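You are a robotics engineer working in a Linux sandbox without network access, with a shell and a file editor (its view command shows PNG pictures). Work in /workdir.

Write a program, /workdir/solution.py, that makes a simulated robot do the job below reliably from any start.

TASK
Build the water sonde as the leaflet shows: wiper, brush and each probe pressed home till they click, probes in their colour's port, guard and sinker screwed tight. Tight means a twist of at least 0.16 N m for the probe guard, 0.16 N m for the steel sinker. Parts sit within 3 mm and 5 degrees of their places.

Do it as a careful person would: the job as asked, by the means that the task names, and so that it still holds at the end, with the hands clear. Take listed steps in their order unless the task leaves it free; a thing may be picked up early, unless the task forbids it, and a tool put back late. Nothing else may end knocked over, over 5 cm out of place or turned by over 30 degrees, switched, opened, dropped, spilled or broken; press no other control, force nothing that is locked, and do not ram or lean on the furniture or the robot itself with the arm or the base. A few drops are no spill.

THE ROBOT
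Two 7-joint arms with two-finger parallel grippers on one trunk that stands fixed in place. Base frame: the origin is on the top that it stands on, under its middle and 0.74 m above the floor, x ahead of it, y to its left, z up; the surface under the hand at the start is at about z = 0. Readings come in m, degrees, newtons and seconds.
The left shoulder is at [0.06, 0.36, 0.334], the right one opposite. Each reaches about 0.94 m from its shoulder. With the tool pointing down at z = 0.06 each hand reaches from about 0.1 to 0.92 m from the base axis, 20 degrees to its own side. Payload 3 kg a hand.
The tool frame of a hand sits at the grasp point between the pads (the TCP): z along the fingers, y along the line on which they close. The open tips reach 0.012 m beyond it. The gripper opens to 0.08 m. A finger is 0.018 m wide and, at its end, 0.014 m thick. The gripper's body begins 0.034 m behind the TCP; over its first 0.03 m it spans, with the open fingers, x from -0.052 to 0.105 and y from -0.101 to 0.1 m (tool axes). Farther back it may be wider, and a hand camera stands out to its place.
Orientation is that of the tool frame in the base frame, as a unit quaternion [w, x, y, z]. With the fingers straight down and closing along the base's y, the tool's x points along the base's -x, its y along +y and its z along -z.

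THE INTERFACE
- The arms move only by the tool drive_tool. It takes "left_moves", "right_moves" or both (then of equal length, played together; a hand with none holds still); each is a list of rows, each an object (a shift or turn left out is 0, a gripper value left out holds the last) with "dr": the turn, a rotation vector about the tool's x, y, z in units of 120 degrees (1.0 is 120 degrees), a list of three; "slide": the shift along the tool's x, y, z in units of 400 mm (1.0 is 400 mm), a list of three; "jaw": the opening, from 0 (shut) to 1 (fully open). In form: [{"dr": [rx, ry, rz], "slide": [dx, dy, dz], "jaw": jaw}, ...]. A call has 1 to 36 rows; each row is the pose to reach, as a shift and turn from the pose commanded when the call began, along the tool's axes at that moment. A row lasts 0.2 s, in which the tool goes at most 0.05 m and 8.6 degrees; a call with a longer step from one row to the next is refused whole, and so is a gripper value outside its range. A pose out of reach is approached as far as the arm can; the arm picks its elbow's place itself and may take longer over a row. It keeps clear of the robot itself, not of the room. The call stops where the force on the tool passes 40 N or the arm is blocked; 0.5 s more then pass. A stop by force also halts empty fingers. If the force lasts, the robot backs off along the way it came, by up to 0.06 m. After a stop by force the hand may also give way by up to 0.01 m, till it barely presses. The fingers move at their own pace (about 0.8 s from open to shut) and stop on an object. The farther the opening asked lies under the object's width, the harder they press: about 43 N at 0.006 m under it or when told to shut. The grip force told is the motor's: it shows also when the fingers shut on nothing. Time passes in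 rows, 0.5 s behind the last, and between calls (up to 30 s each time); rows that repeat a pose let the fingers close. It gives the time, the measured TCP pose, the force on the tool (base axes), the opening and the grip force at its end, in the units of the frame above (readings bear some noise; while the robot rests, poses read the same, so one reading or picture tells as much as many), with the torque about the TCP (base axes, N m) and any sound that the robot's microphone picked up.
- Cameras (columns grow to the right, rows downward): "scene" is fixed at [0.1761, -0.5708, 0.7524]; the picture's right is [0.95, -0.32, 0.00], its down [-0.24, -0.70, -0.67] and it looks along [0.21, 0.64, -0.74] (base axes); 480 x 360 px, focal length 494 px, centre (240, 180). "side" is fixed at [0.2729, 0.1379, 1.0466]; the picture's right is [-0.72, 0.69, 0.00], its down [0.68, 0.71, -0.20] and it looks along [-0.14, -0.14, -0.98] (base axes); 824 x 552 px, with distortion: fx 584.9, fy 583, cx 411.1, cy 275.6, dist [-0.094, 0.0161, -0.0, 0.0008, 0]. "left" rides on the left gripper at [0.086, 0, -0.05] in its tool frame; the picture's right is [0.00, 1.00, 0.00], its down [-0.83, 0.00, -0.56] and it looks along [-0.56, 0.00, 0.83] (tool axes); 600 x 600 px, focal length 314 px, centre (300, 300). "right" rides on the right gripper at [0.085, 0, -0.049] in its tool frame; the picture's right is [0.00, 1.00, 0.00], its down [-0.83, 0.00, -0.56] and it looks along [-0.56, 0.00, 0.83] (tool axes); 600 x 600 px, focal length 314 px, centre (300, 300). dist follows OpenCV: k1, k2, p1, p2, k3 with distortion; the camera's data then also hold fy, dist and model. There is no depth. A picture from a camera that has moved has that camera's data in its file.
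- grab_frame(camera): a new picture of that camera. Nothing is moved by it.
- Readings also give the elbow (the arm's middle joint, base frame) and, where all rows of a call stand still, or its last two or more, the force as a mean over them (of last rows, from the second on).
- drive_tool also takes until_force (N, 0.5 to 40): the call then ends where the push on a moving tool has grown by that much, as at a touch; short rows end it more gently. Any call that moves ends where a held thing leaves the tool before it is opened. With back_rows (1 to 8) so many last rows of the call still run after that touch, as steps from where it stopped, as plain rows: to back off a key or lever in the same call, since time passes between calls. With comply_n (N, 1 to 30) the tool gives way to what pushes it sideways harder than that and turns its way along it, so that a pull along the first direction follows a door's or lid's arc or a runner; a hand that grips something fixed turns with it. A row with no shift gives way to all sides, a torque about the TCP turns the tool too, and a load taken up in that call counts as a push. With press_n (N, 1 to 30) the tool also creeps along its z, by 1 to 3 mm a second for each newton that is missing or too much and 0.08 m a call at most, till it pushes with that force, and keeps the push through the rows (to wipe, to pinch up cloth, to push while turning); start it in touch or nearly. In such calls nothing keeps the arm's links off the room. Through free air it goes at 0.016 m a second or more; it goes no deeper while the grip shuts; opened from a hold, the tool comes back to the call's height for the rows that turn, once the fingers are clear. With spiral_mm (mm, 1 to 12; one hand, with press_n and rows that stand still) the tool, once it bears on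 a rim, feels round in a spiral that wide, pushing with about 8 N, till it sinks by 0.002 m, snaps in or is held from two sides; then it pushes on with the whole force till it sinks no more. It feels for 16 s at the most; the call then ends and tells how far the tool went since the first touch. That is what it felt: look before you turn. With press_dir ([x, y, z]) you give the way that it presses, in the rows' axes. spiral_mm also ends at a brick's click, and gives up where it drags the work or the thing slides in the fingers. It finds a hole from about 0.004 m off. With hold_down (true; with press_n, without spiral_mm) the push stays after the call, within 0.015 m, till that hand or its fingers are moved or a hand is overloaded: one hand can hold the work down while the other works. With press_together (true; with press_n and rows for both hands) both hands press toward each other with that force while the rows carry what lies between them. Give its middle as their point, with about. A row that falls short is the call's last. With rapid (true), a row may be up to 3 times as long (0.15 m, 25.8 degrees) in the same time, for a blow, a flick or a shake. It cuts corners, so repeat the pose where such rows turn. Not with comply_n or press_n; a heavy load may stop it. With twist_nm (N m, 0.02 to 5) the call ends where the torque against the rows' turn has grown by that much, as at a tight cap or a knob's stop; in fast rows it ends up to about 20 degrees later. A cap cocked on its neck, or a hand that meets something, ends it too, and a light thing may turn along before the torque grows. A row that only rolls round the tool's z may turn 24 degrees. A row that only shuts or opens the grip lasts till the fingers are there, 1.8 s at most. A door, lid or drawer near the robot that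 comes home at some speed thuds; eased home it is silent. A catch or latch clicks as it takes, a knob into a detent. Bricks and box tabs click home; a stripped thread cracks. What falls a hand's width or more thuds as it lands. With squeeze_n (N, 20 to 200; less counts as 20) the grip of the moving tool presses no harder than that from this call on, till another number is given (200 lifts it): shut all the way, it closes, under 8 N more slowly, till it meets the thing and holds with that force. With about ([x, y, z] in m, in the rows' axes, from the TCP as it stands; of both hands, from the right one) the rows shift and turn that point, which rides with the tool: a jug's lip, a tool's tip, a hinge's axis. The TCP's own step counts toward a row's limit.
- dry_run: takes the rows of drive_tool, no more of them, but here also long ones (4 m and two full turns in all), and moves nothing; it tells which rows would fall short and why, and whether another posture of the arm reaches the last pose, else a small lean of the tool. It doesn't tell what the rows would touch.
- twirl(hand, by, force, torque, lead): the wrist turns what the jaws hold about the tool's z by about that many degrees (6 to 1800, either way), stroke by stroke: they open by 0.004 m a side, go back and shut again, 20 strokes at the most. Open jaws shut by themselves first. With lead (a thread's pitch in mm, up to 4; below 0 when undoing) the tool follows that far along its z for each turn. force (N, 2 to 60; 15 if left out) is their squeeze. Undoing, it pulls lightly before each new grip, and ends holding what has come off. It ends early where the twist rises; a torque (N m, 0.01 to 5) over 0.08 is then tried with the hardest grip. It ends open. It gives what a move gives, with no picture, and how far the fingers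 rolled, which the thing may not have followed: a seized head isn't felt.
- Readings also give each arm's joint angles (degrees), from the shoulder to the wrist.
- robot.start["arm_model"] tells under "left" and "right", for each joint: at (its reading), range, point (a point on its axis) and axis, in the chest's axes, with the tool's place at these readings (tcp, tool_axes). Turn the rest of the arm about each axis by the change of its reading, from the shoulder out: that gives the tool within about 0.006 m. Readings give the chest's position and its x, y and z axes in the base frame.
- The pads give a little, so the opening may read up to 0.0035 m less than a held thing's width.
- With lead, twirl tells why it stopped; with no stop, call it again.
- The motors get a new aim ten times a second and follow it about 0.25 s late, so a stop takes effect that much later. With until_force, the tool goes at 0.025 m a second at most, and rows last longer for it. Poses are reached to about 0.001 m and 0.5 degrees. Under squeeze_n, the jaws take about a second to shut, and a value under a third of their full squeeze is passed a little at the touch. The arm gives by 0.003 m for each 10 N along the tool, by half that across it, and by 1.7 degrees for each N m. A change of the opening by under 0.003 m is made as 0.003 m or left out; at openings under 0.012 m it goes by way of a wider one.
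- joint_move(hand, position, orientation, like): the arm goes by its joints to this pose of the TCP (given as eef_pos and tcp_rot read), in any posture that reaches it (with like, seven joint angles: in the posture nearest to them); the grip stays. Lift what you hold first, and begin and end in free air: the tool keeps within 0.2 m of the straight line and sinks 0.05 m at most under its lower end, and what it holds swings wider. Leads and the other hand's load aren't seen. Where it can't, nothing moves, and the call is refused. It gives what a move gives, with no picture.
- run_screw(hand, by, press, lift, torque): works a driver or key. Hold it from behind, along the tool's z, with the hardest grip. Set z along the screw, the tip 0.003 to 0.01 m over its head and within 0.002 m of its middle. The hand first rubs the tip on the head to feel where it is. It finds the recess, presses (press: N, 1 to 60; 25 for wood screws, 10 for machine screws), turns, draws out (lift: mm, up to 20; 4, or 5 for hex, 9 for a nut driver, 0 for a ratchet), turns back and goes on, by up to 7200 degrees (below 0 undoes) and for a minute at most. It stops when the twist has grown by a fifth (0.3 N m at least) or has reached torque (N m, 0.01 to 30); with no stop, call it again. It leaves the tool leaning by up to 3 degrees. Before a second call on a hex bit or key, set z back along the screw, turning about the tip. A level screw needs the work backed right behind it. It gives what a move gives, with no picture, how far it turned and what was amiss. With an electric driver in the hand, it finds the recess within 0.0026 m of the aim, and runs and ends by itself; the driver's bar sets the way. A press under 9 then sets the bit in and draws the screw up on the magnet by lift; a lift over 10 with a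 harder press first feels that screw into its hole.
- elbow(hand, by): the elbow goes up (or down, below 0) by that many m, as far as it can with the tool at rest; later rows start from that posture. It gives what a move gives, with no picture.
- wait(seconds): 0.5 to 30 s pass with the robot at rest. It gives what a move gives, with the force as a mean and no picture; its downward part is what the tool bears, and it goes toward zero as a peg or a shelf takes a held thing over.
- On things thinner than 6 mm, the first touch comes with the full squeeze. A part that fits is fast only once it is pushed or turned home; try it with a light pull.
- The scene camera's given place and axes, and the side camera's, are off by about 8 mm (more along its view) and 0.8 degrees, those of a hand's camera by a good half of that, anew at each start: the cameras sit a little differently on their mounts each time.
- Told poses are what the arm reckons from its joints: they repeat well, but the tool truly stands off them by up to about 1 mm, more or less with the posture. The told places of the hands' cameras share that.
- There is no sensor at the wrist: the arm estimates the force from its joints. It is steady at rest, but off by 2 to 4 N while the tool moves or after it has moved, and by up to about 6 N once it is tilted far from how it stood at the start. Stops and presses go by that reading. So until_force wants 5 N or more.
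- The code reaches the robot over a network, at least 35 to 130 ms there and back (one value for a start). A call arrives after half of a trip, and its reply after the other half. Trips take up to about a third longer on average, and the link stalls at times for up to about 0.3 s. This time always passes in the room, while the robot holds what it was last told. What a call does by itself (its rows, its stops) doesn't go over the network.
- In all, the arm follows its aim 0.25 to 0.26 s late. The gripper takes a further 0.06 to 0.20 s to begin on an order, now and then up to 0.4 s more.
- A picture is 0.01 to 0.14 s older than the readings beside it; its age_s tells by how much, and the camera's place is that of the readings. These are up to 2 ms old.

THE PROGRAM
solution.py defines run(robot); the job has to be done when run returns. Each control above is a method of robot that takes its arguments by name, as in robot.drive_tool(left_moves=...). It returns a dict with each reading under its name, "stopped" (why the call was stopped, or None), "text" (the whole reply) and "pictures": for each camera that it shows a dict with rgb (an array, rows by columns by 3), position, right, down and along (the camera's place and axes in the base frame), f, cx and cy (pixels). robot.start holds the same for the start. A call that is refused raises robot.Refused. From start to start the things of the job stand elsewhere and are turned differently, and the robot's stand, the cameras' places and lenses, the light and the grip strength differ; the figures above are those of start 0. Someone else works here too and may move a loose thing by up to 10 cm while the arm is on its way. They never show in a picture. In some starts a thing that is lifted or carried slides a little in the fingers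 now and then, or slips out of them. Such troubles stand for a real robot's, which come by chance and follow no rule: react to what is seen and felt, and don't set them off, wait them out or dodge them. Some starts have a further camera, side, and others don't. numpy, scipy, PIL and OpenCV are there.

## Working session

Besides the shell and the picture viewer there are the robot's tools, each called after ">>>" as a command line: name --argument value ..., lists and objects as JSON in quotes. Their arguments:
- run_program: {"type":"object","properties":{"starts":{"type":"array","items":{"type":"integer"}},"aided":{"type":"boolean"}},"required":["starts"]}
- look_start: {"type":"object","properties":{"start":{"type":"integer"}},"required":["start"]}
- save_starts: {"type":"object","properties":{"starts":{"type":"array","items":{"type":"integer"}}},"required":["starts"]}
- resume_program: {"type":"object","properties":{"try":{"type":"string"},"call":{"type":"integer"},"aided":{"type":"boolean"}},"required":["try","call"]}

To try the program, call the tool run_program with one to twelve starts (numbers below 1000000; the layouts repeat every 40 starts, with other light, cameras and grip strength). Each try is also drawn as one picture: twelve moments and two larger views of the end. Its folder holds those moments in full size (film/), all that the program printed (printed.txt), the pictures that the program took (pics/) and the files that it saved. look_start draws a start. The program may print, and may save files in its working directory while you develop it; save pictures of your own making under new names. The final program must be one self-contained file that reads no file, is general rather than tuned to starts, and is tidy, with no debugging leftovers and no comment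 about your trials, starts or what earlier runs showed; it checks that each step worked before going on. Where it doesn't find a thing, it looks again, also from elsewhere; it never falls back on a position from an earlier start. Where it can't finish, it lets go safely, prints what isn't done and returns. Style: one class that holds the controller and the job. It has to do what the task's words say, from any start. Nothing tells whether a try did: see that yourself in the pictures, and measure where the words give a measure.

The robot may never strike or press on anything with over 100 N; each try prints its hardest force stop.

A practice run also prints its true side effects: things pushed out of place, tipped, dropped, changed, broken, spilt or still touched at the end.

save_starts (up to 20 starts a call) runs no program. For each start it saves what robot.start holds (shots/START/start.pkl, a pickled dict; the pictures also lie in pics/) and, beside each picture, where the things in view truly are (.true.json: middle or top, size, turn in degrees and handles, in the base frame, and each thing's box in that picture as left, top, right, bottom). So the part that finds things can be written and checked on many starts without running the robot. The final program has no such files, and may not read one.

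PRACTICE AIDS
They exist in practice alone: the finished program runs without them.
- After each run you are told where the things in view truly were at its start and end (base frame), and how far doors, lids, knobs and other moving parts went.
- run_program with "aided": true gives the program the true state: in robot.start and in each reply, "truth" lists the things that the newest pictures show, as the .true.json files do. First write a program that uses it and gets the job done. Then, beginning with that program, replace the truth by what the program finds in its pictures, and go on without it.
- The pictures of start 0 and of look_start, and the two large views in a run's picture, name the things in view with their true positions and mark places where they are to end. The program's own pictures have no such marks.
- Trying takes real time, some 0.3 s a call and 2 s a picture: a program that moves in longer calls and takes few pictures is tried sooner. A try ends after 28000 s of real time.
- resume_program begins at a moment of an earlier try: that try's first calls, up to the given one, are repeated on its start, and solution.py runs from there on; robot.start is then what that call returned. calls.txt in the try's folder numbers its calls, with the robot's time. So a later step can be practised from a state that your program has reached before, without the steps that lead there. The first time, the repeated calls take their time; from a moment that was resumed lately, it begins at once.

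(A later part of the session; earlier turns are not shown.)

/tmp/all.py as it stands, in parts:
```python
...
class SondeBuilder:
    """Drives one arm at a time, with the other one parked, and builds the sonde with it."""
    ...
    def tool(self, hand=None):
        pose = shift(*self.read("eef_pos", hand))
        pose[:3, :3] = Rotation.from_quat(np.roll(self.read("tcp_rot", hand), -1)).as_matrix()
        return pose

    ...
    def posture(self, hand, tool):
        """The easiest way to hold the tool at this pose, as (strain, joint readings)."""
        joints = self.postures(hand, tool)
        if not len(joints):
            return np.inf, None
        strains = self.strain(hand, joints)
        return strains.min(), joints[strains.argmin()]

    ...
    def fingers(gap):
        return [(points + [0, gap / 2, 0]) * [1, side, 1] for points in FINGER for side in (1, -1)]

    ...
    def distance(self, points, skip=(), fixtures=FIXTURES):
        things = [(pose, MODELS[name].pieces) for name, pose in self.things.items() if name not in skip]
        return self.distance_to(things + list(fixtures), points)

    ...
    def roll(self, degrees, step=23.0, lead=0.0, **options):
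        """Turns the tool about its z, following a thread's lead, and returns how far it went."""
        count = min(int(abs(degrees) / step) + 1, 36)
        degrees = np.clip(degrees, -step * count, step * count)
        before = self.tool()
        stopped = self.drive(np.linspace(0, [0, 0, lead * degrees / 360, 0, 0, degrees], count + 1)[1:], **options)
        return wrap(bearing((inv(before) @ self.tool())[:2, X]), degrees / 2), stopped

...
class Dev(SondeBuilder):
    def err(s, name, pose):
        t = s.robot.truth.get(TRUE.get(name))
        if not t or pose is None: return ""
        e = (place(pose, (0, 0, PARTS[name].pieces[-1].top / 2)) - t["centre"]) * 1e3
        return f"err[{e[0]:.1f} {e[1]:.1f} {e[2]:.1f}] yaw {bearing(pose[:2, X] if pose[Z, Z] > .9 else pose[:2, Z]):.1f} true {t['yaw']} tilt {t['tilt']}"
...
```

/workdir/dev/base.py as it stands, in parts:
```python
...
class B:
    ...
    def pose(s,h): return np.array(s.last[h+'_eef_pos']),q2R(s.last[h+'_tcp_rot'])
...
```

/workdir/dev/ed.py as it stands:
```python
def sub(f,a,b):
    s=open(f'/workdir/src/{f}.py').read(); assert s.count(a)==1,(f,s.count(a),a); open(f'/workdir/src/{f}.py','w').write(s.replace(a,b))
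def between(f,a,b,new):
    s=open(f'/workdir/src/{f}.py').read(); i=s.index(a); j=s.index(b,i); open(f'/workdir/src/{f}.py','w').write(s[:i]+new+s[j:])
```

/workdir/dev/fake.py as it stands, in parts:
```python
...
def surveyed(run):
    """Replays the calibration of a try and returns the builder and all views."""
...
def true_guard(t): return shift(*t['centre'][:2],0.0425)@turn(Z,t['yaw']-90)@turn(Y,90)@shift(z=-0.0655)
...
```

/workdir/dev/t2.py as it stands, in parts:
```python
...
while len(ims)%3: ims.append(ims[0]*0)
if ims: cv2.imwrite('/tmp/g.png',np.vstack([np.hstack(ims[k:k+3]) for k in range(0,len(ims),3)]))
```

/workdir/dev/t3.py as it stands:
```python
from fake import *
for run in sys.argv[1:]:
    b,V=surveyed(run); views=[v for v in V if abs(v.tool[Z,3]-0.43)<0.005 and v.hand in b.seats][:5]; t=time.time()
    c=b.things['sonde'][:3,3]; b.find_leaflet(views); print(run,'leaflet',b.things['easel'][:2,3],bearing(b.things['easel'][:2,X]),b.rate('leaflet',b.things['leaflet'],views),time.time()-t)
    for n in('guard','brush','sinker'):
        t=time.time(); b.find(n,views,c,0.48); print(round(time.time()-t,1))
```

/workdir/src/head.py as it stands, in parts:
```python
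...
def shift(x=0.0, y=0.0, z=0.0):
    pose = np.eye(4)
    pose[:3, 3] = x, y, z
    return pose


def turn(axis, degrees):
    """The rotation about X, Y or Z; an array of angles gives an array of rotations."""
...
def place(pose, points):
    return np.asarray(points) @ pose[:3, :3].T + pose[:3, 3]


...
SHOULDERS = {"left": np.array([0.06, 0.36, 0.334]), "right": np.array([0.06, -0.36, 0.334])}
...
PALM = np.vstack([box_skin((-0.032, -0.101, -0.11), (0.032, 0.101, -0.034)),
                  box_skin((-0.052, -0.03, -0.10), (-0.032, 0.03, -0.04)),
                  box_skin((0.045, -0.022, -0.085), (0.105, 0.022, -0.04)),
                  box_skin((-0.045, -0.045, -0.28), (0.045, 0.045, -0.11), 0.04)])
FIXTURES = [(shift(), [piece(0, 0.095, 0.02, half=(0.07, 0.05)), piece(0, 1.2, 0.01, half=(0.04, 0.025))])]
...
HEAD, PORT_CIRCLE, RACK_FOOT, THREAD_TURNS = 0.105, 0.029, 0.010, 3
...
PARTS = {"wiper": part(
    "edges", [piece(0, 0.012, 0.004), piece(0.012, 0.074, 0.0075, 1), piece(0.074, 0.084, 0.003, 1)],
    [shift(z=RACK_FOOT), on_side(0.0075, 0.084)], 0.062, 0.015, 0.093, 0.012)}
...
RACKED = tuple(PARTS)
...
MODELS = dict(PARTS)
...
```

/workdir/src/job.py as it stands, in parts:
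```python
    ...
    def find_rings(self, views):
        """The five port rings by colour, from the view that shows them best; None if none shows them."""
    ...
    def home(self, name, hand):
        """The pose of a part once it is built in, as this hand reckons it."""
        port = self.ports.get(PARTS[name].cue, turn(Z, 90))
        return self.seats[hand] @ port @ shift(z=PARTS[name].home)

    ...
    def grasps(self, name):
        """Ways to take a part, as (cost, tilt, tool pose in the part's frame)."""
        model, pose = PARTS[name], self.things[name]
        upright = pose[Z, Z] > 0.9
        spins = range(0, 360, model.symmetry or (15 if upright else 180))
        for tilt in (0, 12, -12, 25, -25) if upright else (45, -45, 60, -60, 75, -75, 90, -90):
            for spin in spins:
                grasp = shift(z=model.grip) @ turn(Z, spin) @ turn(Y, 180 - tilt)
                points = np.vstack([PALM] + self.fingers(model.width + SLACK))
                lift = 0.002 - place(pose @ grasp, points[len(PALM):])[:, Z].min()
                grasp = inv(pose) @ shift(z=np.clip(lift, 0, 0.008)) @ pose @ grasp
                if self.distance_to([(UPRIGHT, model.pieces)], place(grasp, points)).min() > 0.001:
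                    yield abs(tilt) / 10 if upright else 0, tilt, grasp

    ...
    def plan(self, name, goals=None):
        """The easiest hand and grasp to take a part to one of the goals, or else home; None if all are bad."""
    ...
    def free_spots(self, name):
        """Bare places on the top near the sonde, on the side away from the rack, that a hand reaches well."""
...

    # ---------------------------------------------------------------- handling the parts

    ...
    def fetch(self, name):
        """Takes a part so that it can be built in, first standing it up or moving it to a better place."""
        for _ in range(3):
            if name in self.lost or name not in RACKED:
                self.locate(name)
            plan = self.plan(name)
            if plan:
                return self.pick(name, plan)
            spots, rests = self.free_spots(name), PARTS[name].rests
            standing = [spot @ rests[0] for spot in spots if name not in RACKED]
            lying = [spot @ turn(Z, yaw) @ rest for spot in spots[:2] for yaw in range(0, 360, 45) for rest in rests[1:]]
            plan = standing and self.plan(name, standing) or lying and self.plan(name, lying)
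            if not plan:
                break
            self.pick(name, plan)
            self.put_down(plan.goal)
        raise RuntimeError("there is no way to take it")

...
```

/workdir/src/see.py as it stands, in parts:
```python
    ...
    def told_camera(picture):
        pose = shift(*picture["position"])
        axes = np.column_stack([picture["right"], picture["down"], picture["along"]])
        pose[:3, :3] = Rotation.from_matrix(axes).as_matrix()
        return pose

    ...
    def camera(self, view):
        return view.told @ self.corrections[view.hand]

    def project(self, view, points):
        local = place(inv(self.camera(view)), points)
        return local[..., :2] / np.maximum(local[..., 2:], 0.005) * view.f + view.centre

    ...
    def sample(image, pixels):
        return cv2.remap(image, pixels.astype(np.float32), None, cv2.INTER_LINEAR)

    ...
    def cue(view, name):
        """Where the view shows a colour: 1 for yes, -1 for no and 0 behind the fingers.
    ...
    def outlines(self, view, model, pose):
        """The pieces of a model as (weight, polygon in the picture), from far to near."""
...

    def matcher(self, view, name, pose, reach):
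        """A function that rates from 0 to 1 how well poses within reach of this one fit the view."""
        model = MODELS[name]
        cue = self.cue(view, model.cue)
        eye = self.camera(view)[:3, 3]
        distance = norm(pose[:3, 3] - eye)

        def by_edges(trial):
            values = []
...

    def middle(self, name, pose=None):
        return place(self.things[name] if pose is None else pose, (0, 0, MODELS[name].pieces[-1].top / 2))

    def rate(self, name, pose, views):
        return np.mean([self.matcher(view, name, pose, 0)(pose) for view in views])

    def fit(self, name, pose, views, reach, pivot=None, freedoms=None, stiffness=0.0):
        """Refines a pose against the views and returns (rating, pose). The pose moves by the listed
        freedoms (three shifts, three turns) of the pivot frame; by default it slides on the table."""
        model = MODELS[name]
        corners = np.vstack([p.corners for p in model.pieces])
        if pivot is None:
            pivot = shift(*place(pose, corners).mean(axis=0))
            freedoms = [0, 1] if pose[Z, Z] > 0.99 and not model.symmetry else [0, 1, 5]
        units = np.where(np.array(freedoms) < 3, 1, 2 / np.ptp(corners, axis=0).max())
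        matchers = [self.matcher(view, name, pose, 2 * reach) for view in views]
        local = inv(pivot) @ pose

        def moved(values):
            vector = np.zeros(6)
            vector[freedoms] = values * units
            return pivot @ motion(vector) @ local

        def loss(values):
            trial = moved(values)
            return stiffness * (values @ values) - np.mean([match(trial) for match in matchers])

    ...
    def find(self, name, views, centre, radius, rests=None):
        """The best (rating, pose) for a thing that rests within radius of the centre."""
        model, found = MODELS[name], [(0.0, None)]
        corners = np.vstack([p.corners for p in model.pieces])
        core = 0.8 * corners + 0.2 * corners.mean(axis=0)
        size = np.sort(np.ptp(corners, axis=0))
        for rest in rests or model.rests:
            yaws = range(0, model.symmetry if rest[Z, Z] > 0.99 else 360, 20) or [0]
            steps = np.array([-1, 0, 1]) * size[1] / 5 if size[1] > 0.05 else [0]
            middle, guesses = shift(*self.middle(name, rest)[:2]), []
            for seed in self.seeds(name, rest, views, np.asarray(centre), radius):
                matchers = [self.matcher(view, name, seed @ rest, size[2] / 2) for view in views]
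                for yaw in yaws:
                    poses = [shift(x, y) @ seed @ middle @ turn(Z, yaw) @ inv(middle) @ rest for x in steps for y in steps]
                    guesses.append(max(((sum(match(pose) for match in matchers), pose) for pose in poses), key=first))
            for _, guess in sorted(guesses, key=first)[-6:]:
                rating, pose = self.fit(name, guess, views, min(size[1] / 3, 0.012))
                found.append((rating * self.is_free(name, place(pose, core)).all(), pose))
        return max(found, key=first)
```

```bash
cd /workdir/dev; python - <<'E'
from ed import *
between('see','    def matcher(self','    def middle(self','''    def edge_matcher(self, view, model):
        """A function that rates how well the view's edges run along the model's outline at a pose."""
        slopes = self.cue(view, "edges")

        def match(pose):
            values = []
            for weight, outline in self.outlines(view, model, pose):
                if weight > 0:
                    loop = np.vstack([outline, outline[:1]])
                    along = np.r_[0, np.cumsum(norm(np.diff(loop, axis=0), axis=1))]
                    stops = np.linspace(0, along[-1], 48, endpoint=False)
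                    points = np.column_stack([np.interp(stops, along, side) for side in loop.T])
                    tangent = np.roll(points, -1, axis=0) - np.roll(points, 1, axis=0)
                    tangent /= norm(tangent, axis=1, keepdims=True) + 1e-9
                    slope = self.sample(slopes, points[None])[0]
                    across = np.abs(slope[:, 0] * tangent[:, 1] - slope[:, 1] * tangent[:, 0])
                    lengthwise = np.abs((slope * tangent).sum(axis=1))
                    values.append(np.mean((across - lengthwise) / (across + lengthwise + 0.03)))
            return np.mean(values)

        return match

    def area_matcher(self, view, name, pose, reach):
        """A function that rates how well the model covers its colour at poses within reach of this one.
        A dark thing is also rated by the sharpness of its silhouette, which its shadow lacks."""
        model, eye, middle = MODELS[name], self.camera(view)[:3, 3], self.middle(name, pose)
        pixels = np.vstack([outline for _, outline in self.outlines(view, model, pose)]).clip(-100, 700)
        band = 2 + 0.08 * np.ptp(pixels, axis=0).min()
        border = band + reach * view.f / norm(middle - eye)
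        corner = pixels.min(axis=0) - border
        extent = pixels.max(axis=0) + border - corner
        scale = min(4, 220 / extent.max())
        size = tuple(int(side) + 1 for side in extent * scale)

        def polygon(outline):
            return np.round((outline - corner) * scale * 16).astype(np.int32)

        def cut_out(cue):
            window = cv2.warpAffine(self.cue(view, cue), np.c_[scale * np.eye(2), -scale * corner], size)
            for other, where in self.things.items():
                centre = self.middle(other, where)
                if other != name and norm((centre - eye)[:2]) < norm((middle - eye)[:2]) and 2 * centre[Z] > middle[Z]:
                    for _, outline in self.outlines(view, MODELS[other], where):
                        cv2.fillConvexPoly(window, polygon(outline), 0, shift=4)
            return window

        colour, outflow = cut_out(model.cue), None
        if model.cue == "dark":
            slopes = cut_out("edges")
            slopes /= norm(slopes, axis=2, keepdims=True) + 0.06
            outflow = np.gradient(slopes[..., 0], axis=1) + np.gradient(slopes[..., 1], axis=0)

        def match(trial):
            canvas = np.zeros(colour.shape, np.float32)
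            polygons = [(weight, polygon(outline)) for weight, outline in self.outlines(view, model, trial)]
            cv2.polylines(canvas, [points for _, points in polygons], True, -1, int(2 * band * scale) + 1, shift=4)
            for weight, points in polygons:
                cv2.fillConvexPoly(canvas, points, weight, shift=4)
            inside, outside = np.maximum(canvas, 0), np.maximum(-canvas, 0)
            area = (np.vdot(inside, colour) / (inside.sum() + 1) - np.vdot(outside, colour) / (outside.sum() + 1)) / 2
            if outflow is None:
                return area
            girth = cv2.arcLength(cv2.convexHull(np.vstack([points for _, points in polygons])), True) / 16
            return 0.3 * area + 0.7 * outflow[canvas >= 0.1].sum() / girth

        return match

    def rater(self, name, pose, views, reach):
        """A function that rates from 0 to 1 how well poses near this one fit the views that show it."""
        model, matchers, shown = MODELS[name], [], 0
        corners = place(pose, [p.corners for p in model.pieces if p.weight and p.weight > 0])
        for view in views:
            share = self.sample(view.clear.astype(np.float32), self.project(view, corners)).mean()
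            if share > 0.1:
                shown += share
                matchers.append(self.edge_matcher(view, model) if model.cue == "edges"
                                else self.area_matcher(view, name, pose, reach))
        return lambda trial: sum(match(trial) for match in matchers) / max(shown, min(len(views), 1.5))

''')
sub('see','return np.mean([self.matcher(view, name, pose, 0)(pose) for view in views])','return self.rater(name, pose, views, 0)(pose)')
sub('see','''        matchers = [self.matcher(view, name, pose, 2 * reach) for view in views]
        local = inv(pivot) @ pose
''','''        rate, local = self.rater(name, pose, views, 2 * reach), inv(pivot) @ pose
''')
sub('see','''            trial = moved(values)
            return stiffness * (values @ values) - np.mean([match(trial) for match in matchers])''','''            return stiffness * (values @ values) - rate(moved(values))''')
sub('see','''                matchers = [self.matcher(view, name, seed @ rest, size[2] / 2) for view in views]
''','''                rate = self.rater(name, seed @ rest, views, size[2] / 2)
''')
sub('see','(sum(match(pose) for match in matchers), pose)','(rate(pose), pose)')
E
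python t3.py 017_start48 017_start49 017_start54 | grep -v "brush\|sinker"; python - <<'E'
from fake import *
for run,ns in(('017_start48',(4,6,22,24)),('017_start49',(10,12)),('017_start54',(10,12))):
    b,V=surveyed(run); t=b.robot.truth['probe guard']; P=true_guard(t); V=[v for v in V if v.n in ns]
    for Q in(P,P@shift(z=0.101)@turn(Y,180)):
        for vs in [V]+[[v] for v in V]:
            r,p=b.fit('guard',Q,vs,0.006); print(run,[v.n for v in vs],round(r,2),b.err('guard',p))
E
```

```text
017_start48 leaflet [0.6373 0.0498] 2.2258038161717 0.7303171 0.328444242477417
find guard [4, 6, 20, 22, 24] r0.65 err[0.4 -0.3 -0.5] yaw 130.6 true -147.0 tilt 90
3.8
0.9
1.1
017_start49 leaflet [ 0.6996 -0.5491] 0.020454006880095507 0.66588724 0.2026212215423584
find guard [10, 12, 14] r0.67 err[-1.2 0.3 -0.5] yaw -164.0 true -82.0 tilt 90
2.1
0.6
0.7
017_start54 leaflet [ 0.7046 -0.5217] -1.7565056321564099 0.6841399 0.1920309066772461
find guard [10, 12, 14] r0.64 err[0.1 -0.5 -0.5] yaw -30.3 true 52.0 tilt 90
2.3
0.7
0.7
017_start48 [4, 6, 22, 24] 0.65 err[0.4 -0.1 -0.5] yaw 130.4 true -147.0 tilt 90
017_start48 [4] 0.66 err[-0.6 1.8 -0.5] yaw 130.9 true -147.0 tilt 90
017_start48 [6] 0.63 err[-0.6 0.0 -0.5] yaw 130.3 true -147.0 tilt 90
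017_start48 [22] 0.75 err[0.9 -1.0 -0.5] yaw 130.6 true -147.0 tilt 90
017_start48 [24] 0.65 err[-0.1 -0.5 -0.5] yaw 130.7 true -147.0 tilt 90
017_start48 [4, 6, 22, 24] 0.52 err[19.7 -22.4 -0.5] yaw -48.9 true -147.0 tilt 90
017_start48 [4] 0.54 err[18.7 -21.0 -0.5] yaw -49.2 true -147.0 tilt 90
017_start48 [6] 0.44 err[19.0 -22.0 -0.5] yaw -49.3 true -147.0 tilt 90
017_start48 [22] 0.71 err[20.0 -23.4 -0.5] yaw -49.7 true -147.0 tilt 90
017_start48 [24] 0.45 err[19.5 -22.5 -0.5] yaw -48.7 true -147.0 tilt 90
017_start49 [10, 12] 0.69 err[-1.1 0.3 -0.5] yaw -164.2 true -82.0 tilt 90
017_start49 [10] 0.75 err[-1.0 0.3 -0.5] yaw -164.8 true -82.0 tilt 90
017_start49 [12] 0.56 err[-1.2 1.0 -0.5] yaw -162.7 true -82.0 tilt 90
017_start49 [10, 12] 0.54 err[26.9 8.3 -0.5] yaw 16.2 true -82.0 tilt 90
017_start49 [10] 0.62 err[26.7 8.4 -0.5] yaw 16.1 true -82.0 tilt 90
017_start49 [12] 0.42 err[26.5 9.6 -0.5] yaw 18.6 true -82.0 tilt 90
017_start54 [10, 12] 0.68 err[0.2 -0.6 -0.5] yaw -30.3 true 52.0 tilt 90
017_start54 [10] 0.7 err[0.8 -0.1 -0.5] yaw -29.8 true 52.0 tilt 90
017_start54 [12] 0.34 err[-0.4 -1.7 -0.5] yaw -28.9 true 52.0 tilt 90
017_start54 [10, 12] 0.51 err[-25.0 14.2 -0.5] yaw 149.7 true 52.0 tilt 90
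017_start54 [10] 0.56 err[-24.8 14.6 -0.5] yaw 150.1 true 52.0 tilt 90
017_start54 [12] 0.3 err[-26.1 12.5 -0.5] yaw 150.9 true 52.0 tilt 90
```

```bash
cd /workdir/dev; cat > lay.py <<'E'
from fake import *
L={}
for s in range(40):
    d=pickle.load(open(f'/workdir/shots/{s}/start.pkl','rb')); b=SondeBuilder(Record(start=d,Refused=Refused)); V=[]
    for c in('side','scene'):
        p=d['pictures'][c]; rgb=p['rgb'].astype(np.float32)+2
        if 'dist' in p: rgb=cv2.undistort(rgb,np.array([[p['f'],0,p['cx']],[0,p['f'],p['cy']],[0,0,1]]),np.array(p['dist']))+1
        g=rgb.mean(2); rgb=rgb/np.median((rgb/g[...,None]).reshape(-1,3),0)
        for y in(0,-0.5): V.append(Record(hand='left',told=b.told_camera(p),tool=shift(0.3,y),f=p['f'],centre=np.array([p['cx'],p['cy']])-.5,cues={},rgb=rgb,grey=g,clear=g>-1,light=g*0+np.median(g)))
    r=b.find_rings(V); th=[]
    for f in glob.glob(f'/workdir/shots/{s}/pics/*.true.json'): th+=json.load(open(f))['things']
    L[s]=dict(sonde=None if r is None else np.mean(list(r.values()),0)[:2],things=th)
    print(s,None if r is None else L[s]['sonde'].round(2),end='; ')
pickle.dump(L,open('/workdir/dev/layouts.pkl','wb'))
E
python lay.py
```

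```text
0 [0.29 0.  ]; 1 [0.3  0.01]; 2 [ 0.3 -0.1]; 3 [0.29 0.  ]; 4 [0.29 0.01]; 5 [0.28 0.  ]; 6 [ 0.23 -0.04]; 7 [ 0.29 -0.1 ]; 8 [0.28 0.  ]; 9 [ 0.29 -0.55]; 10 [0.28 0.09]; 11 [0.29 0.  ]; 12 [0.28 0.1 ]; 13 [ 0.3 -0. ]; 14 [ 0.3  -0.55]; 15 [0.29 0.  ]; 16 [0.29 0.  ]; 17 [0.28 0.  ]; 18 [0.29 0.  ]; 19 [ 0.3  -0.01]; 20 [ 0.29 -0.11]; 21 [ 0.3  -0.01]; 22 [0.28 0.  ]; 23 [ 0.25 -0.04]; 24 [ 0.29 -0.01]; 25 [ 0.3  -0.12]; 26 [0.29 0.  ]; 27 [0.3  0.01]; 28 [ 0.3  -0.01]; 29 [ 0.3  -0.09]; 30 [ 0.28 -0.  ]; 31 [ 0.29 -0.  ]; 32 [0.28 0.  ]; 33 [ 0.3 -0.1]; 34 [0.29 0.01]; 35 [ 0.29 -0.  ]; 36 [0.29 0.  ]; 37 [ 0.29 -0.01]; 38 [0.29 0.1 ]; 39 [ 0.29 -0.  ]; 
```

```bash
cd /workdir/dev; cat > pl.py <<'E'
from fake import *
L=pickle.load(open('layouts.pkl','rb'))
def setup(s):
    d=pickle.load(open(f'/workdir/shots/{s}/start.pkl','rb')); b=SondeBuilder(Record(start=d,Refused=Refused)); b.hand='right'
    c=L[s]['sonde']; c=(0.24,-0.04) if c[0]<0.26 else (0.29,round(c[1]*20)/20); S=shift(*c); b.things['sonde']=S
    b.seats={h:S for h in SHOULDERS if norm(S[:2,3]-SHOULDERS[h][:2])<0.7}
    b.ports={k:turn(Z,a+180)@shift(-PORT_CIRCLE) for k,a in{'red':-108,'yellow':-36,'green':36,'blue':180,'purple':108}.items()}
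    T={t['name']:t for t in L[s]['things'] if t['name']!='leaflet' or abs(t['centre'][1]-c[1])<0.3}
    w=T['wiper motor']; rack=shift(*w['centre'][:2])@turn(Z,w['yaw'])@shift(-0.05,0.025); b.things['rack']=rack
    for n,cell in zip(RACKED,((.05,-.025),(-.05,-.025),(.05,.025),(0,-.025),(0,.025),(-.05,.025))): b.things[n]=shift(*place(rack,(*cell,RACK_FOOT)))
    if 'leaflet' in T: t=T['leaflet']; b.things['easel']=shift(*t['centre'][:2])@turn(Z,t['yaw']+90)@shift(0.098)
    else: b.things['easel']=shift(0.70,c[1])
    t=T['wiper brush']; b.things['brush']=shift(*t['centre'][:2])@turn(Z,t['yaw'])
    t=T['probe guard']; b.things['guard']=true_guard(dict(t,yaw=t['yaw']+7.6)); b.things['sinker']=shift(*T['steel sinker']['centre'][:2])
    return b
def sim(s,names=PARTS):
    b=setup(s); out=[]; t0=time.time()
    for n in PARTS:
        txt=''; p=None
        for k in range(3 if n in names else 0):
            p=b.plan(n)
            if p: b.hand=p.hand; txt+=f"{p.hand[0]}{p.tilt or ''}:{p.cost:.0f}"; break
            q=b.plan_aside(n)
            if not q: txt+='FAIL'; break
            b.hand=q.hand; b.things[n]=q.goal; txt+=f"{q.hand[0]}{q.tilt or ''}:{q.cost:.0f}{'S' if q.goal[Z,Z]>.9 else 'L'}>"
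        b.things[n]=b.home(n,b.hand); b.built.append(n); out.append(txt)
    print(s,' '.join(out),f'{time.time()-t0:.0f}s',flush=True)
if __name__=='__main__':
    for s in map(int,sys.argv[1:]): sim(s)
E
python - <<'E'
from ed import *
between('job','            spots, rests = self.free_spots(name)','            if not plan:\n                break','''            plan = self.plan_aside(name)
''')
sub('job','''    # ---------------------------------------------------------------- handling''','''    def plan_aside(self, name):
        """A plan to stand a part on a free spot or, failing that, to lay it there."""
        spots, rests = self.free_spots(name), PARTS[name].rests
        standing = [spot @ rests[0] for spot in spots if name not in RACKED]
        lying = [spot @ turn(Z, yaw) @ rest for spot in spots[:2] for yaw in range(0, 360, 45) for rest in rests[1:]]
        return standing and self.plan(name, standing) or lying and self.plan(name, lying)

    # ---------------------------------------------------------------- handling''')
sub('job','''                grasp = shift(z=model.grip) @ turn(Z, spin) @ turn(Y, 180 - tilt)
''','''                height = model.grip + 0.0004 * abs(tilt) * (upright and name in RACKED)
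                grasp = shift(z=min(height, model.pieces[-1].top)) @ turn(Z, spin) @ turn(Y, 180 - tilt)
''')
E
export OMP_NUM_THREADS=1 OPENBLAS_NUM_THREADS=1; (python pl.py $(seq 0 19) > /tmp/a.txt &  python pl.py $(seq 20 39) > /tmp/b.txt; wait); cat /tmp/a.txt /tmp/b.txt
```

```text
0 r:1 r:3 r:3 r:2 r:2 r:5 l:4 l60:2S>l:1 l12:9 11s
1 r:1 r:3 r:3 r:2 r:2 r:5 l12:7 l-60:3S>l:1 l:3 11s
2 r:3 r12:5 r:3 r:3 r:5 r:6 r-12:5 FAIL l12:4 12s
3 r:2 r:3 r:3 r:3 r:2 r:5 r12:5 r-60:1S>l:2 l:2 12s
4 r:2 r:3 r:3 r:3 r:2 r:4 l:4 l60:2S>l:1 l:2 11s
5 r:2 r:3 r:3 r:2 r:2 r:3 l-25:11 FAIL l:2 10s
6 r:2 r:4 r:3 r:2 r:3 r:5 r-12:5 FAIL FAIL 13s
7 l:2 r-12:5 l:3 r:4 l-12:4 r:6 r:4 l60:3S>l:1 l:3 14s
8 r:2 r:3 r:3 r:3 r:3 r:5 l:3 FAIL l:4 10s
9 r25:8 r-25:11 r-25:6 r-25:12 r-25:7 r-25:14 r-12:8 r60:2S>r:4 r12:3 8s
10 r:2 r:3 r:3 r:3 r:3 r:4 r:3 r60:2S>r:1 l:3 10s
11 r:2 r:3 r:3 r:3 r:3 r:5 FAIL FAIL r:2 12s
12 r:2 r:3 r:3 r:3 r:3 r:5 r:3 r60:1S>l:2 l:3 10s
13 r:1 r:3 r:3 r:2 r:2 r:5 r:4 FAIL l12:7 10s
14 r25:6 r25:6 r-25:5 r-25:8 r25:6 r25:12 r-12:9 r45:1S>r:4 r-12:4 9s
15 r:2 r:3 r:3 r:2 r:3 r:3 r:3 FAIL r:2 9s
16 r:2 r:3 r:3 r:3 r:3 r:4 r:3 r45:1S>r:2 l:3 11s
17 r:2 r:3 r:3 r:2 r:2 r:5 r:3 FAIL r:2 9s
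18 r:2 r:3 r:3 r:2 r:3 r:4 FAIL FAIL l:3 9s
19 r:2 r:3 r:3 r:2 r:2 r:5 l-12:12 FAIL l:2 10s
20 r:3 r-12:5 r:3 r:3 l-12:4 l:5 l:3 FAIL l25:5 13s
21 r:2 r:3 r:3 r:3 r:2 r:5 r:3 FAIL r:2 12s
22 r:1 r:2 r:3 r:2 r:2 l:4 FAIL l60:2S>r:2 l:3 13s
23 r:2 r-12:4 r:3 r:2 r:3 r:5 FAIL FAIL r-12:3 13s
24 r:2 r:3 r:3 r:3 r:3 r:5 r:3 FAIL r:5 11s
25 r:3 r-12:4 r:3 r:3 r:4 r:6 l:4 l-60:3S>l:1 l:2 13s
26 r:2 r:3 r:3 r:2 r:2 r:5 FAIL l45:2S>l:1 l:2 11s
27 r:2 r:3 r:3 r:2 r:2 r:5 l:4 l60:2S>l:1 l:2 11s
28 r:2 r:3 r:3 r:3 r:2 r:5 r:3 l45:2S>l:1 l:2 10s
29 r-12:3 r-12:4 l:3 r:3 l:3 l:4 FAIL FAIL l:2 13s
30 r:2 r:3 r:3 r:2 r:2 r:3 l:4 l60:2S>l:1 l:2 10s
31 r:2 r:3 r:3 r:2 r:2 r:3 FAIL FAIL l:3 10s
32 r:2 r:3 r:3 r:2 r:2 r:3 r:3 r60:3S>l:2 l:2 11s
33 r-12:3 r-12:5 r:3 r:3 r:5 r:6 FAIL FAIL r12:3 10s
34 r:2 r:3 r:3 r:2 r:3 r:4 l:4 r60:2S>r:1 l:3 11s
35 r:2 r:3 r:3 r:2 r:2 r:5 r:3 FAIL r:2 10s
36 r:2 r:3 r:3 r:2 r:2 r:3 FAIL r45:1S>r:1 l:3 10s
37 r:2 r:3 r:3 r:2 r:2 r:5 r:3 FAIL l:3 10s
38 r:2 r:3 r:3 r:3 r:3 r:5 l:5 l-60:3S>l:2 l:3 11s
39 r:1 r:3 r:3 r:2 r:2 r:5 r:3 r45:1S>r:1 l:3 11s
```

```bash
cd /workdir/dev; cat > top.py <<'E'
from pl import *
def top(b,extra=(),label='',k=520):
    im=np.full((330,440,3),255,np.uint8); c=b.things['sonde'][Y,3]
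    px=lambda P: np.int32(np.c_[190-(P[:,1]-c)*k, 320-P[:,0]*k])
    for n,(pose,pieces) in [('f',f) for f in FIXTURES]+[(n,(p,MODELS[n].pieces)) for n,p in b.things.items() if n!='leaflet']:
        for p in pieces: cv2.polylines(im,[cv2.convexHull(px(place(pose,p.corners)))],True,{'brush':(0,120,255),'guard':(0,0,0),'sinker':(0,160,0)}.get(n,(150,150,150)),1,cv2.LINE_AA)
    for P in extra:
        for q in px(P): cv2.circle(im,tuple(map(int,q)),2,(255,0,0),-1)
    cv2.putText(im,label,(5,18),0,0.6,(0,0,255),1,cv2.LINE_AA); cv2.rectangle(im,(0,0),(439,329),(0,0,0)); return im
if __name__=='__main__':
    ims=[]
    for s in map(int,sys.argv[1:]):
        b=setup(s); ims.append(top(b,[np.array([p[:3,3] for p in b.free_spots('guard')]).reshape(-1,3)],str(s)))
    while len(ims)%4: ims.append(ims[0]*0)
    cv2.imwrite('/tmp/g.png',np.vstack([np.hstack(ims[k:k+4]) for k in range(0,len(ims),4)]))
E
python top.py 2 5 6 8 11 13 15 17 18 19 20 21 22 23 24 26 29 31 33 35 36 37 9 14
```

```text
(no output)
```

View /tmp/g.png

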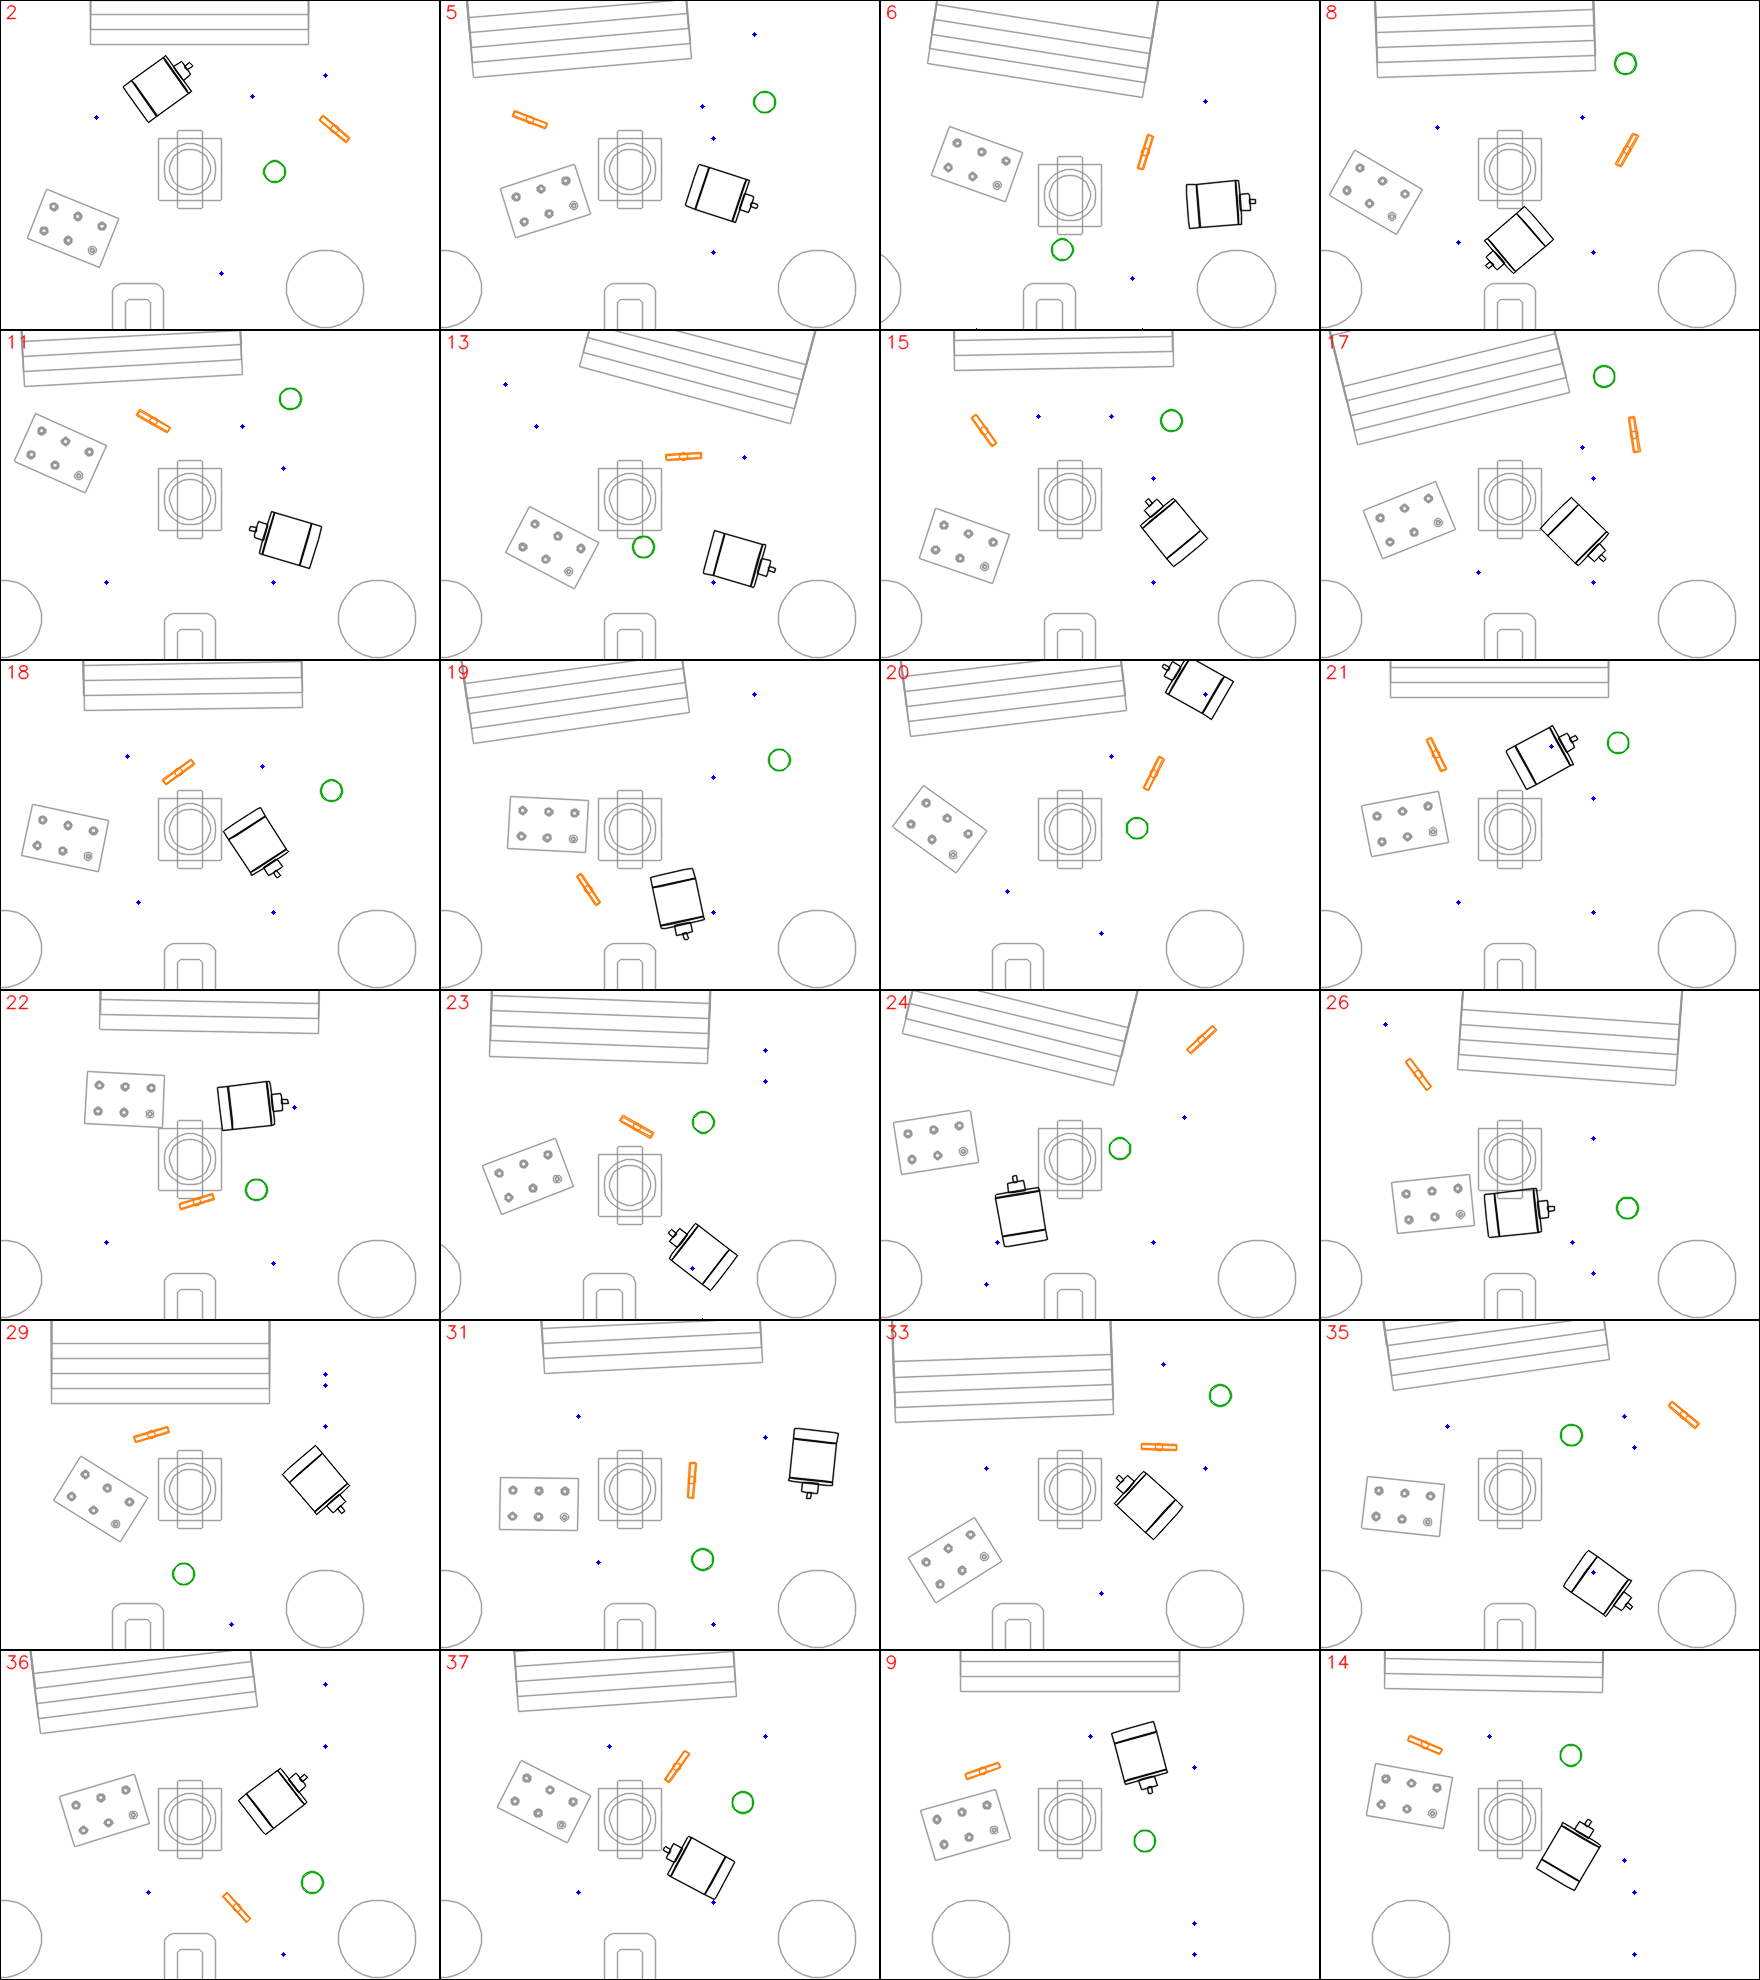

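```bash
cd /workdir/dev; cat > t4.py <<'E'
from pl import *
for s in map(int,sys.argv[1:]):
    b=setup(s)
    for n in list(PARTS)[:7]: b.things[n]=b.home(n,'right'); b.built.append(n)
    out={}
    for c,tilt,g in b.grasps('guard'):
        T=b.things['guard']@g; P=place(T,np.vstack([PALM]+b.fingers(0.0475))); room=b.distance(P,('guard',)).min()
        out.setdefault(tilt,[]).append(f"z{P[:,2].min()*1e3:.0f} room{room*1e3:.0f} "+' '.join(f"{h[0]}{b.posture(h,T)[0]:.0f}" for h in b.seats))
    print(s,{k:v[0] for k,v in out.items()})
E
python t4.py 2 5 6 8 11 13 15 17 18 19 20 21 23 24 29 31 33 35 37
```

```text
2 {45: 'z29 room0 l1 r0', -45: 'z-187 room0 linf r86', 60: 'z29 room0 l1 r0', -60: 'z-222 room0 linf r165'}
5 {45: 'z29 room0 l5 r15', -45: 'z-187 room8 linf r80', 60: 'z29 room0 l1 r23', -60: 'z-222 room25 linf r157'}
6 {45: 'z29 room0 linf r4', -45: 'z-187 room4 linf r78', 60: 'z29 room0 linf r31', -60: 'z-222 room0 linf r150'}
8 {45: 'z29 room0 l10 r2', -45: 'z-187 room0 l89 r81', 60: 'z29 room0 l8 r3', -60: 'z-222 room0 l163 r157'}
11 {45: 'z29 room0 l6 r1', -45: 'z-187 room0 l82 r78', 60: 'z29 room0 l4 r0', -60: 'z-222 room0 l154 r150'}
13 {45: 'z29 room0 l37 r24', -45: 'z-187 room0 linf r79', 60: 'z29 room0 l12 rinf', -60: 'z-222 room0 linf r153'}
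15 {45: 'z29 room0 l4 r0', -45: 'z-187 room0 l85 r78', 60: 'z29 room0 l2 r0', -60: 'z-222 room0 l163 r150'}
17 {45: 'z29 room0 l2 rinf', -45: 'z-187 room12 linf r102', 60: 'z29 room0 l1 rinf', -60: 'z-222 room13 linf r182'}
18 {45: 'z29 room0 l1 r24', -45: 'z-187 room41 l107 r93', 60: 'z29 room0 l1 r19', -60: 'z-222 room42 linf r170'}
19 {45: 'z29 room0 l11 r5', -45: 'z-187 room0 l84 r80', 60: 'z29 room0 l9 r5', -60: 'z-222 room0 l161 r152'}
20 {45: 'z29 room0 linf r15', -45: 'z-187 room0 linf rinf', 60: 'z29 room0 linf r2', -60: 'z-222 room0 linf rinf'}
21 {45: 'z29 room0 l1 r1', -45: 'z-187 room0 linf r82', 60: 'z29 room0 l1 r0', -60: 'z-222 room0 linf r157'}
23 {45: 'z29 room0 l4 r1', -45: 'z-187 room0 l80 r78', 60: 'z29 room0 l3 r1', -60: 'z-222 room0 l152 r150'}
24 {45: 'z29 room0 l0 r1', -45: 'z-187 room0 l78 r106', 60: 'z29 room0 l0 r1', -60: 'z-222 room0 l150 rinf'}
29 {45: 'z29 room0 linf r12', -45: 'z-187 room0 linf r79', 60: 'z29 room0 linf r15', -60: 'z-222 room8 linf r153'}
31 {45: 'z29 room0 l2 rinf', -45: 'z-187 room14 linf r87', 60: 'z29 room0 l1 rinf', -60: 'z-222 room15 linf r182'}
33 {45: 'z29 room0 l5 r0', -45: 'z-187 room0 l89 r78', 60: 'z29 room0 l4 r0', -60: 'z-222 room0 l164 r150'}
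35 {45: 'z29 room0 l5 r23', -45: 'z-187 room0 linf r79', 60: 'z29 room0 l5 rinf', -60: 'z-222 room0 linf r153'}
37 {45: 'z29 room0 l4 r2', -45: 'z-187 room0 l79 r79', 60: 'z29 room0 l3 r0', -60: 'z-222 room0 l152 r152'}
```

```bash
cd /workdir/dev; python - <<'E'
from fake import *
rows=[]
for run,ns in(('017_start48',(6,10,33)),('017_start49',(10,)),('017_start54',(10,))):
    b,V=surveyed(run); t=b.robot.truth['probe guard']; P=true_guard(dict(t,yaw=t['yaw']+7.6)); 
    r,P=b.fit('guard',P,[v for v in V if v.tool[Z,3]>0.42],0.004)
    for v in V:
        if v.n in ns:
            a,z=np.meshgrid(np.radians(np.arange(-100,100,0.5)),np.arange(-0.005,0.106,0.0004))
            pts=place(P,np.dstack([-0.042*np.cos(a),0.042*np.sin(a),z])); im=np.clip(b.sample(v.grey/v.light,b.project(v,pts))*330,0,255).astype(np.uint8)
            im=cv2.cvtColor(im,8)
            for d in range(-90,91,30): cv2.line(im,(200+2*d,0),(200+2*d,10),(0,0,255))
            for zz in (0,0.02,0.095,0.101): cv2.line(im,(0,int((zz+.005)/.0004)),(12,int((zz+.005)/.0004)),(0,0,255))
            rows.append(im)
while len(rows)%3: rows.append(rows[0]*0)
cv2.imwrite('/tmp/g.png',np.vstack([np.hstack(rows[k:k+3]) for k in range(0,len(rows),3)]))
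E
```

```text
(no output)
```

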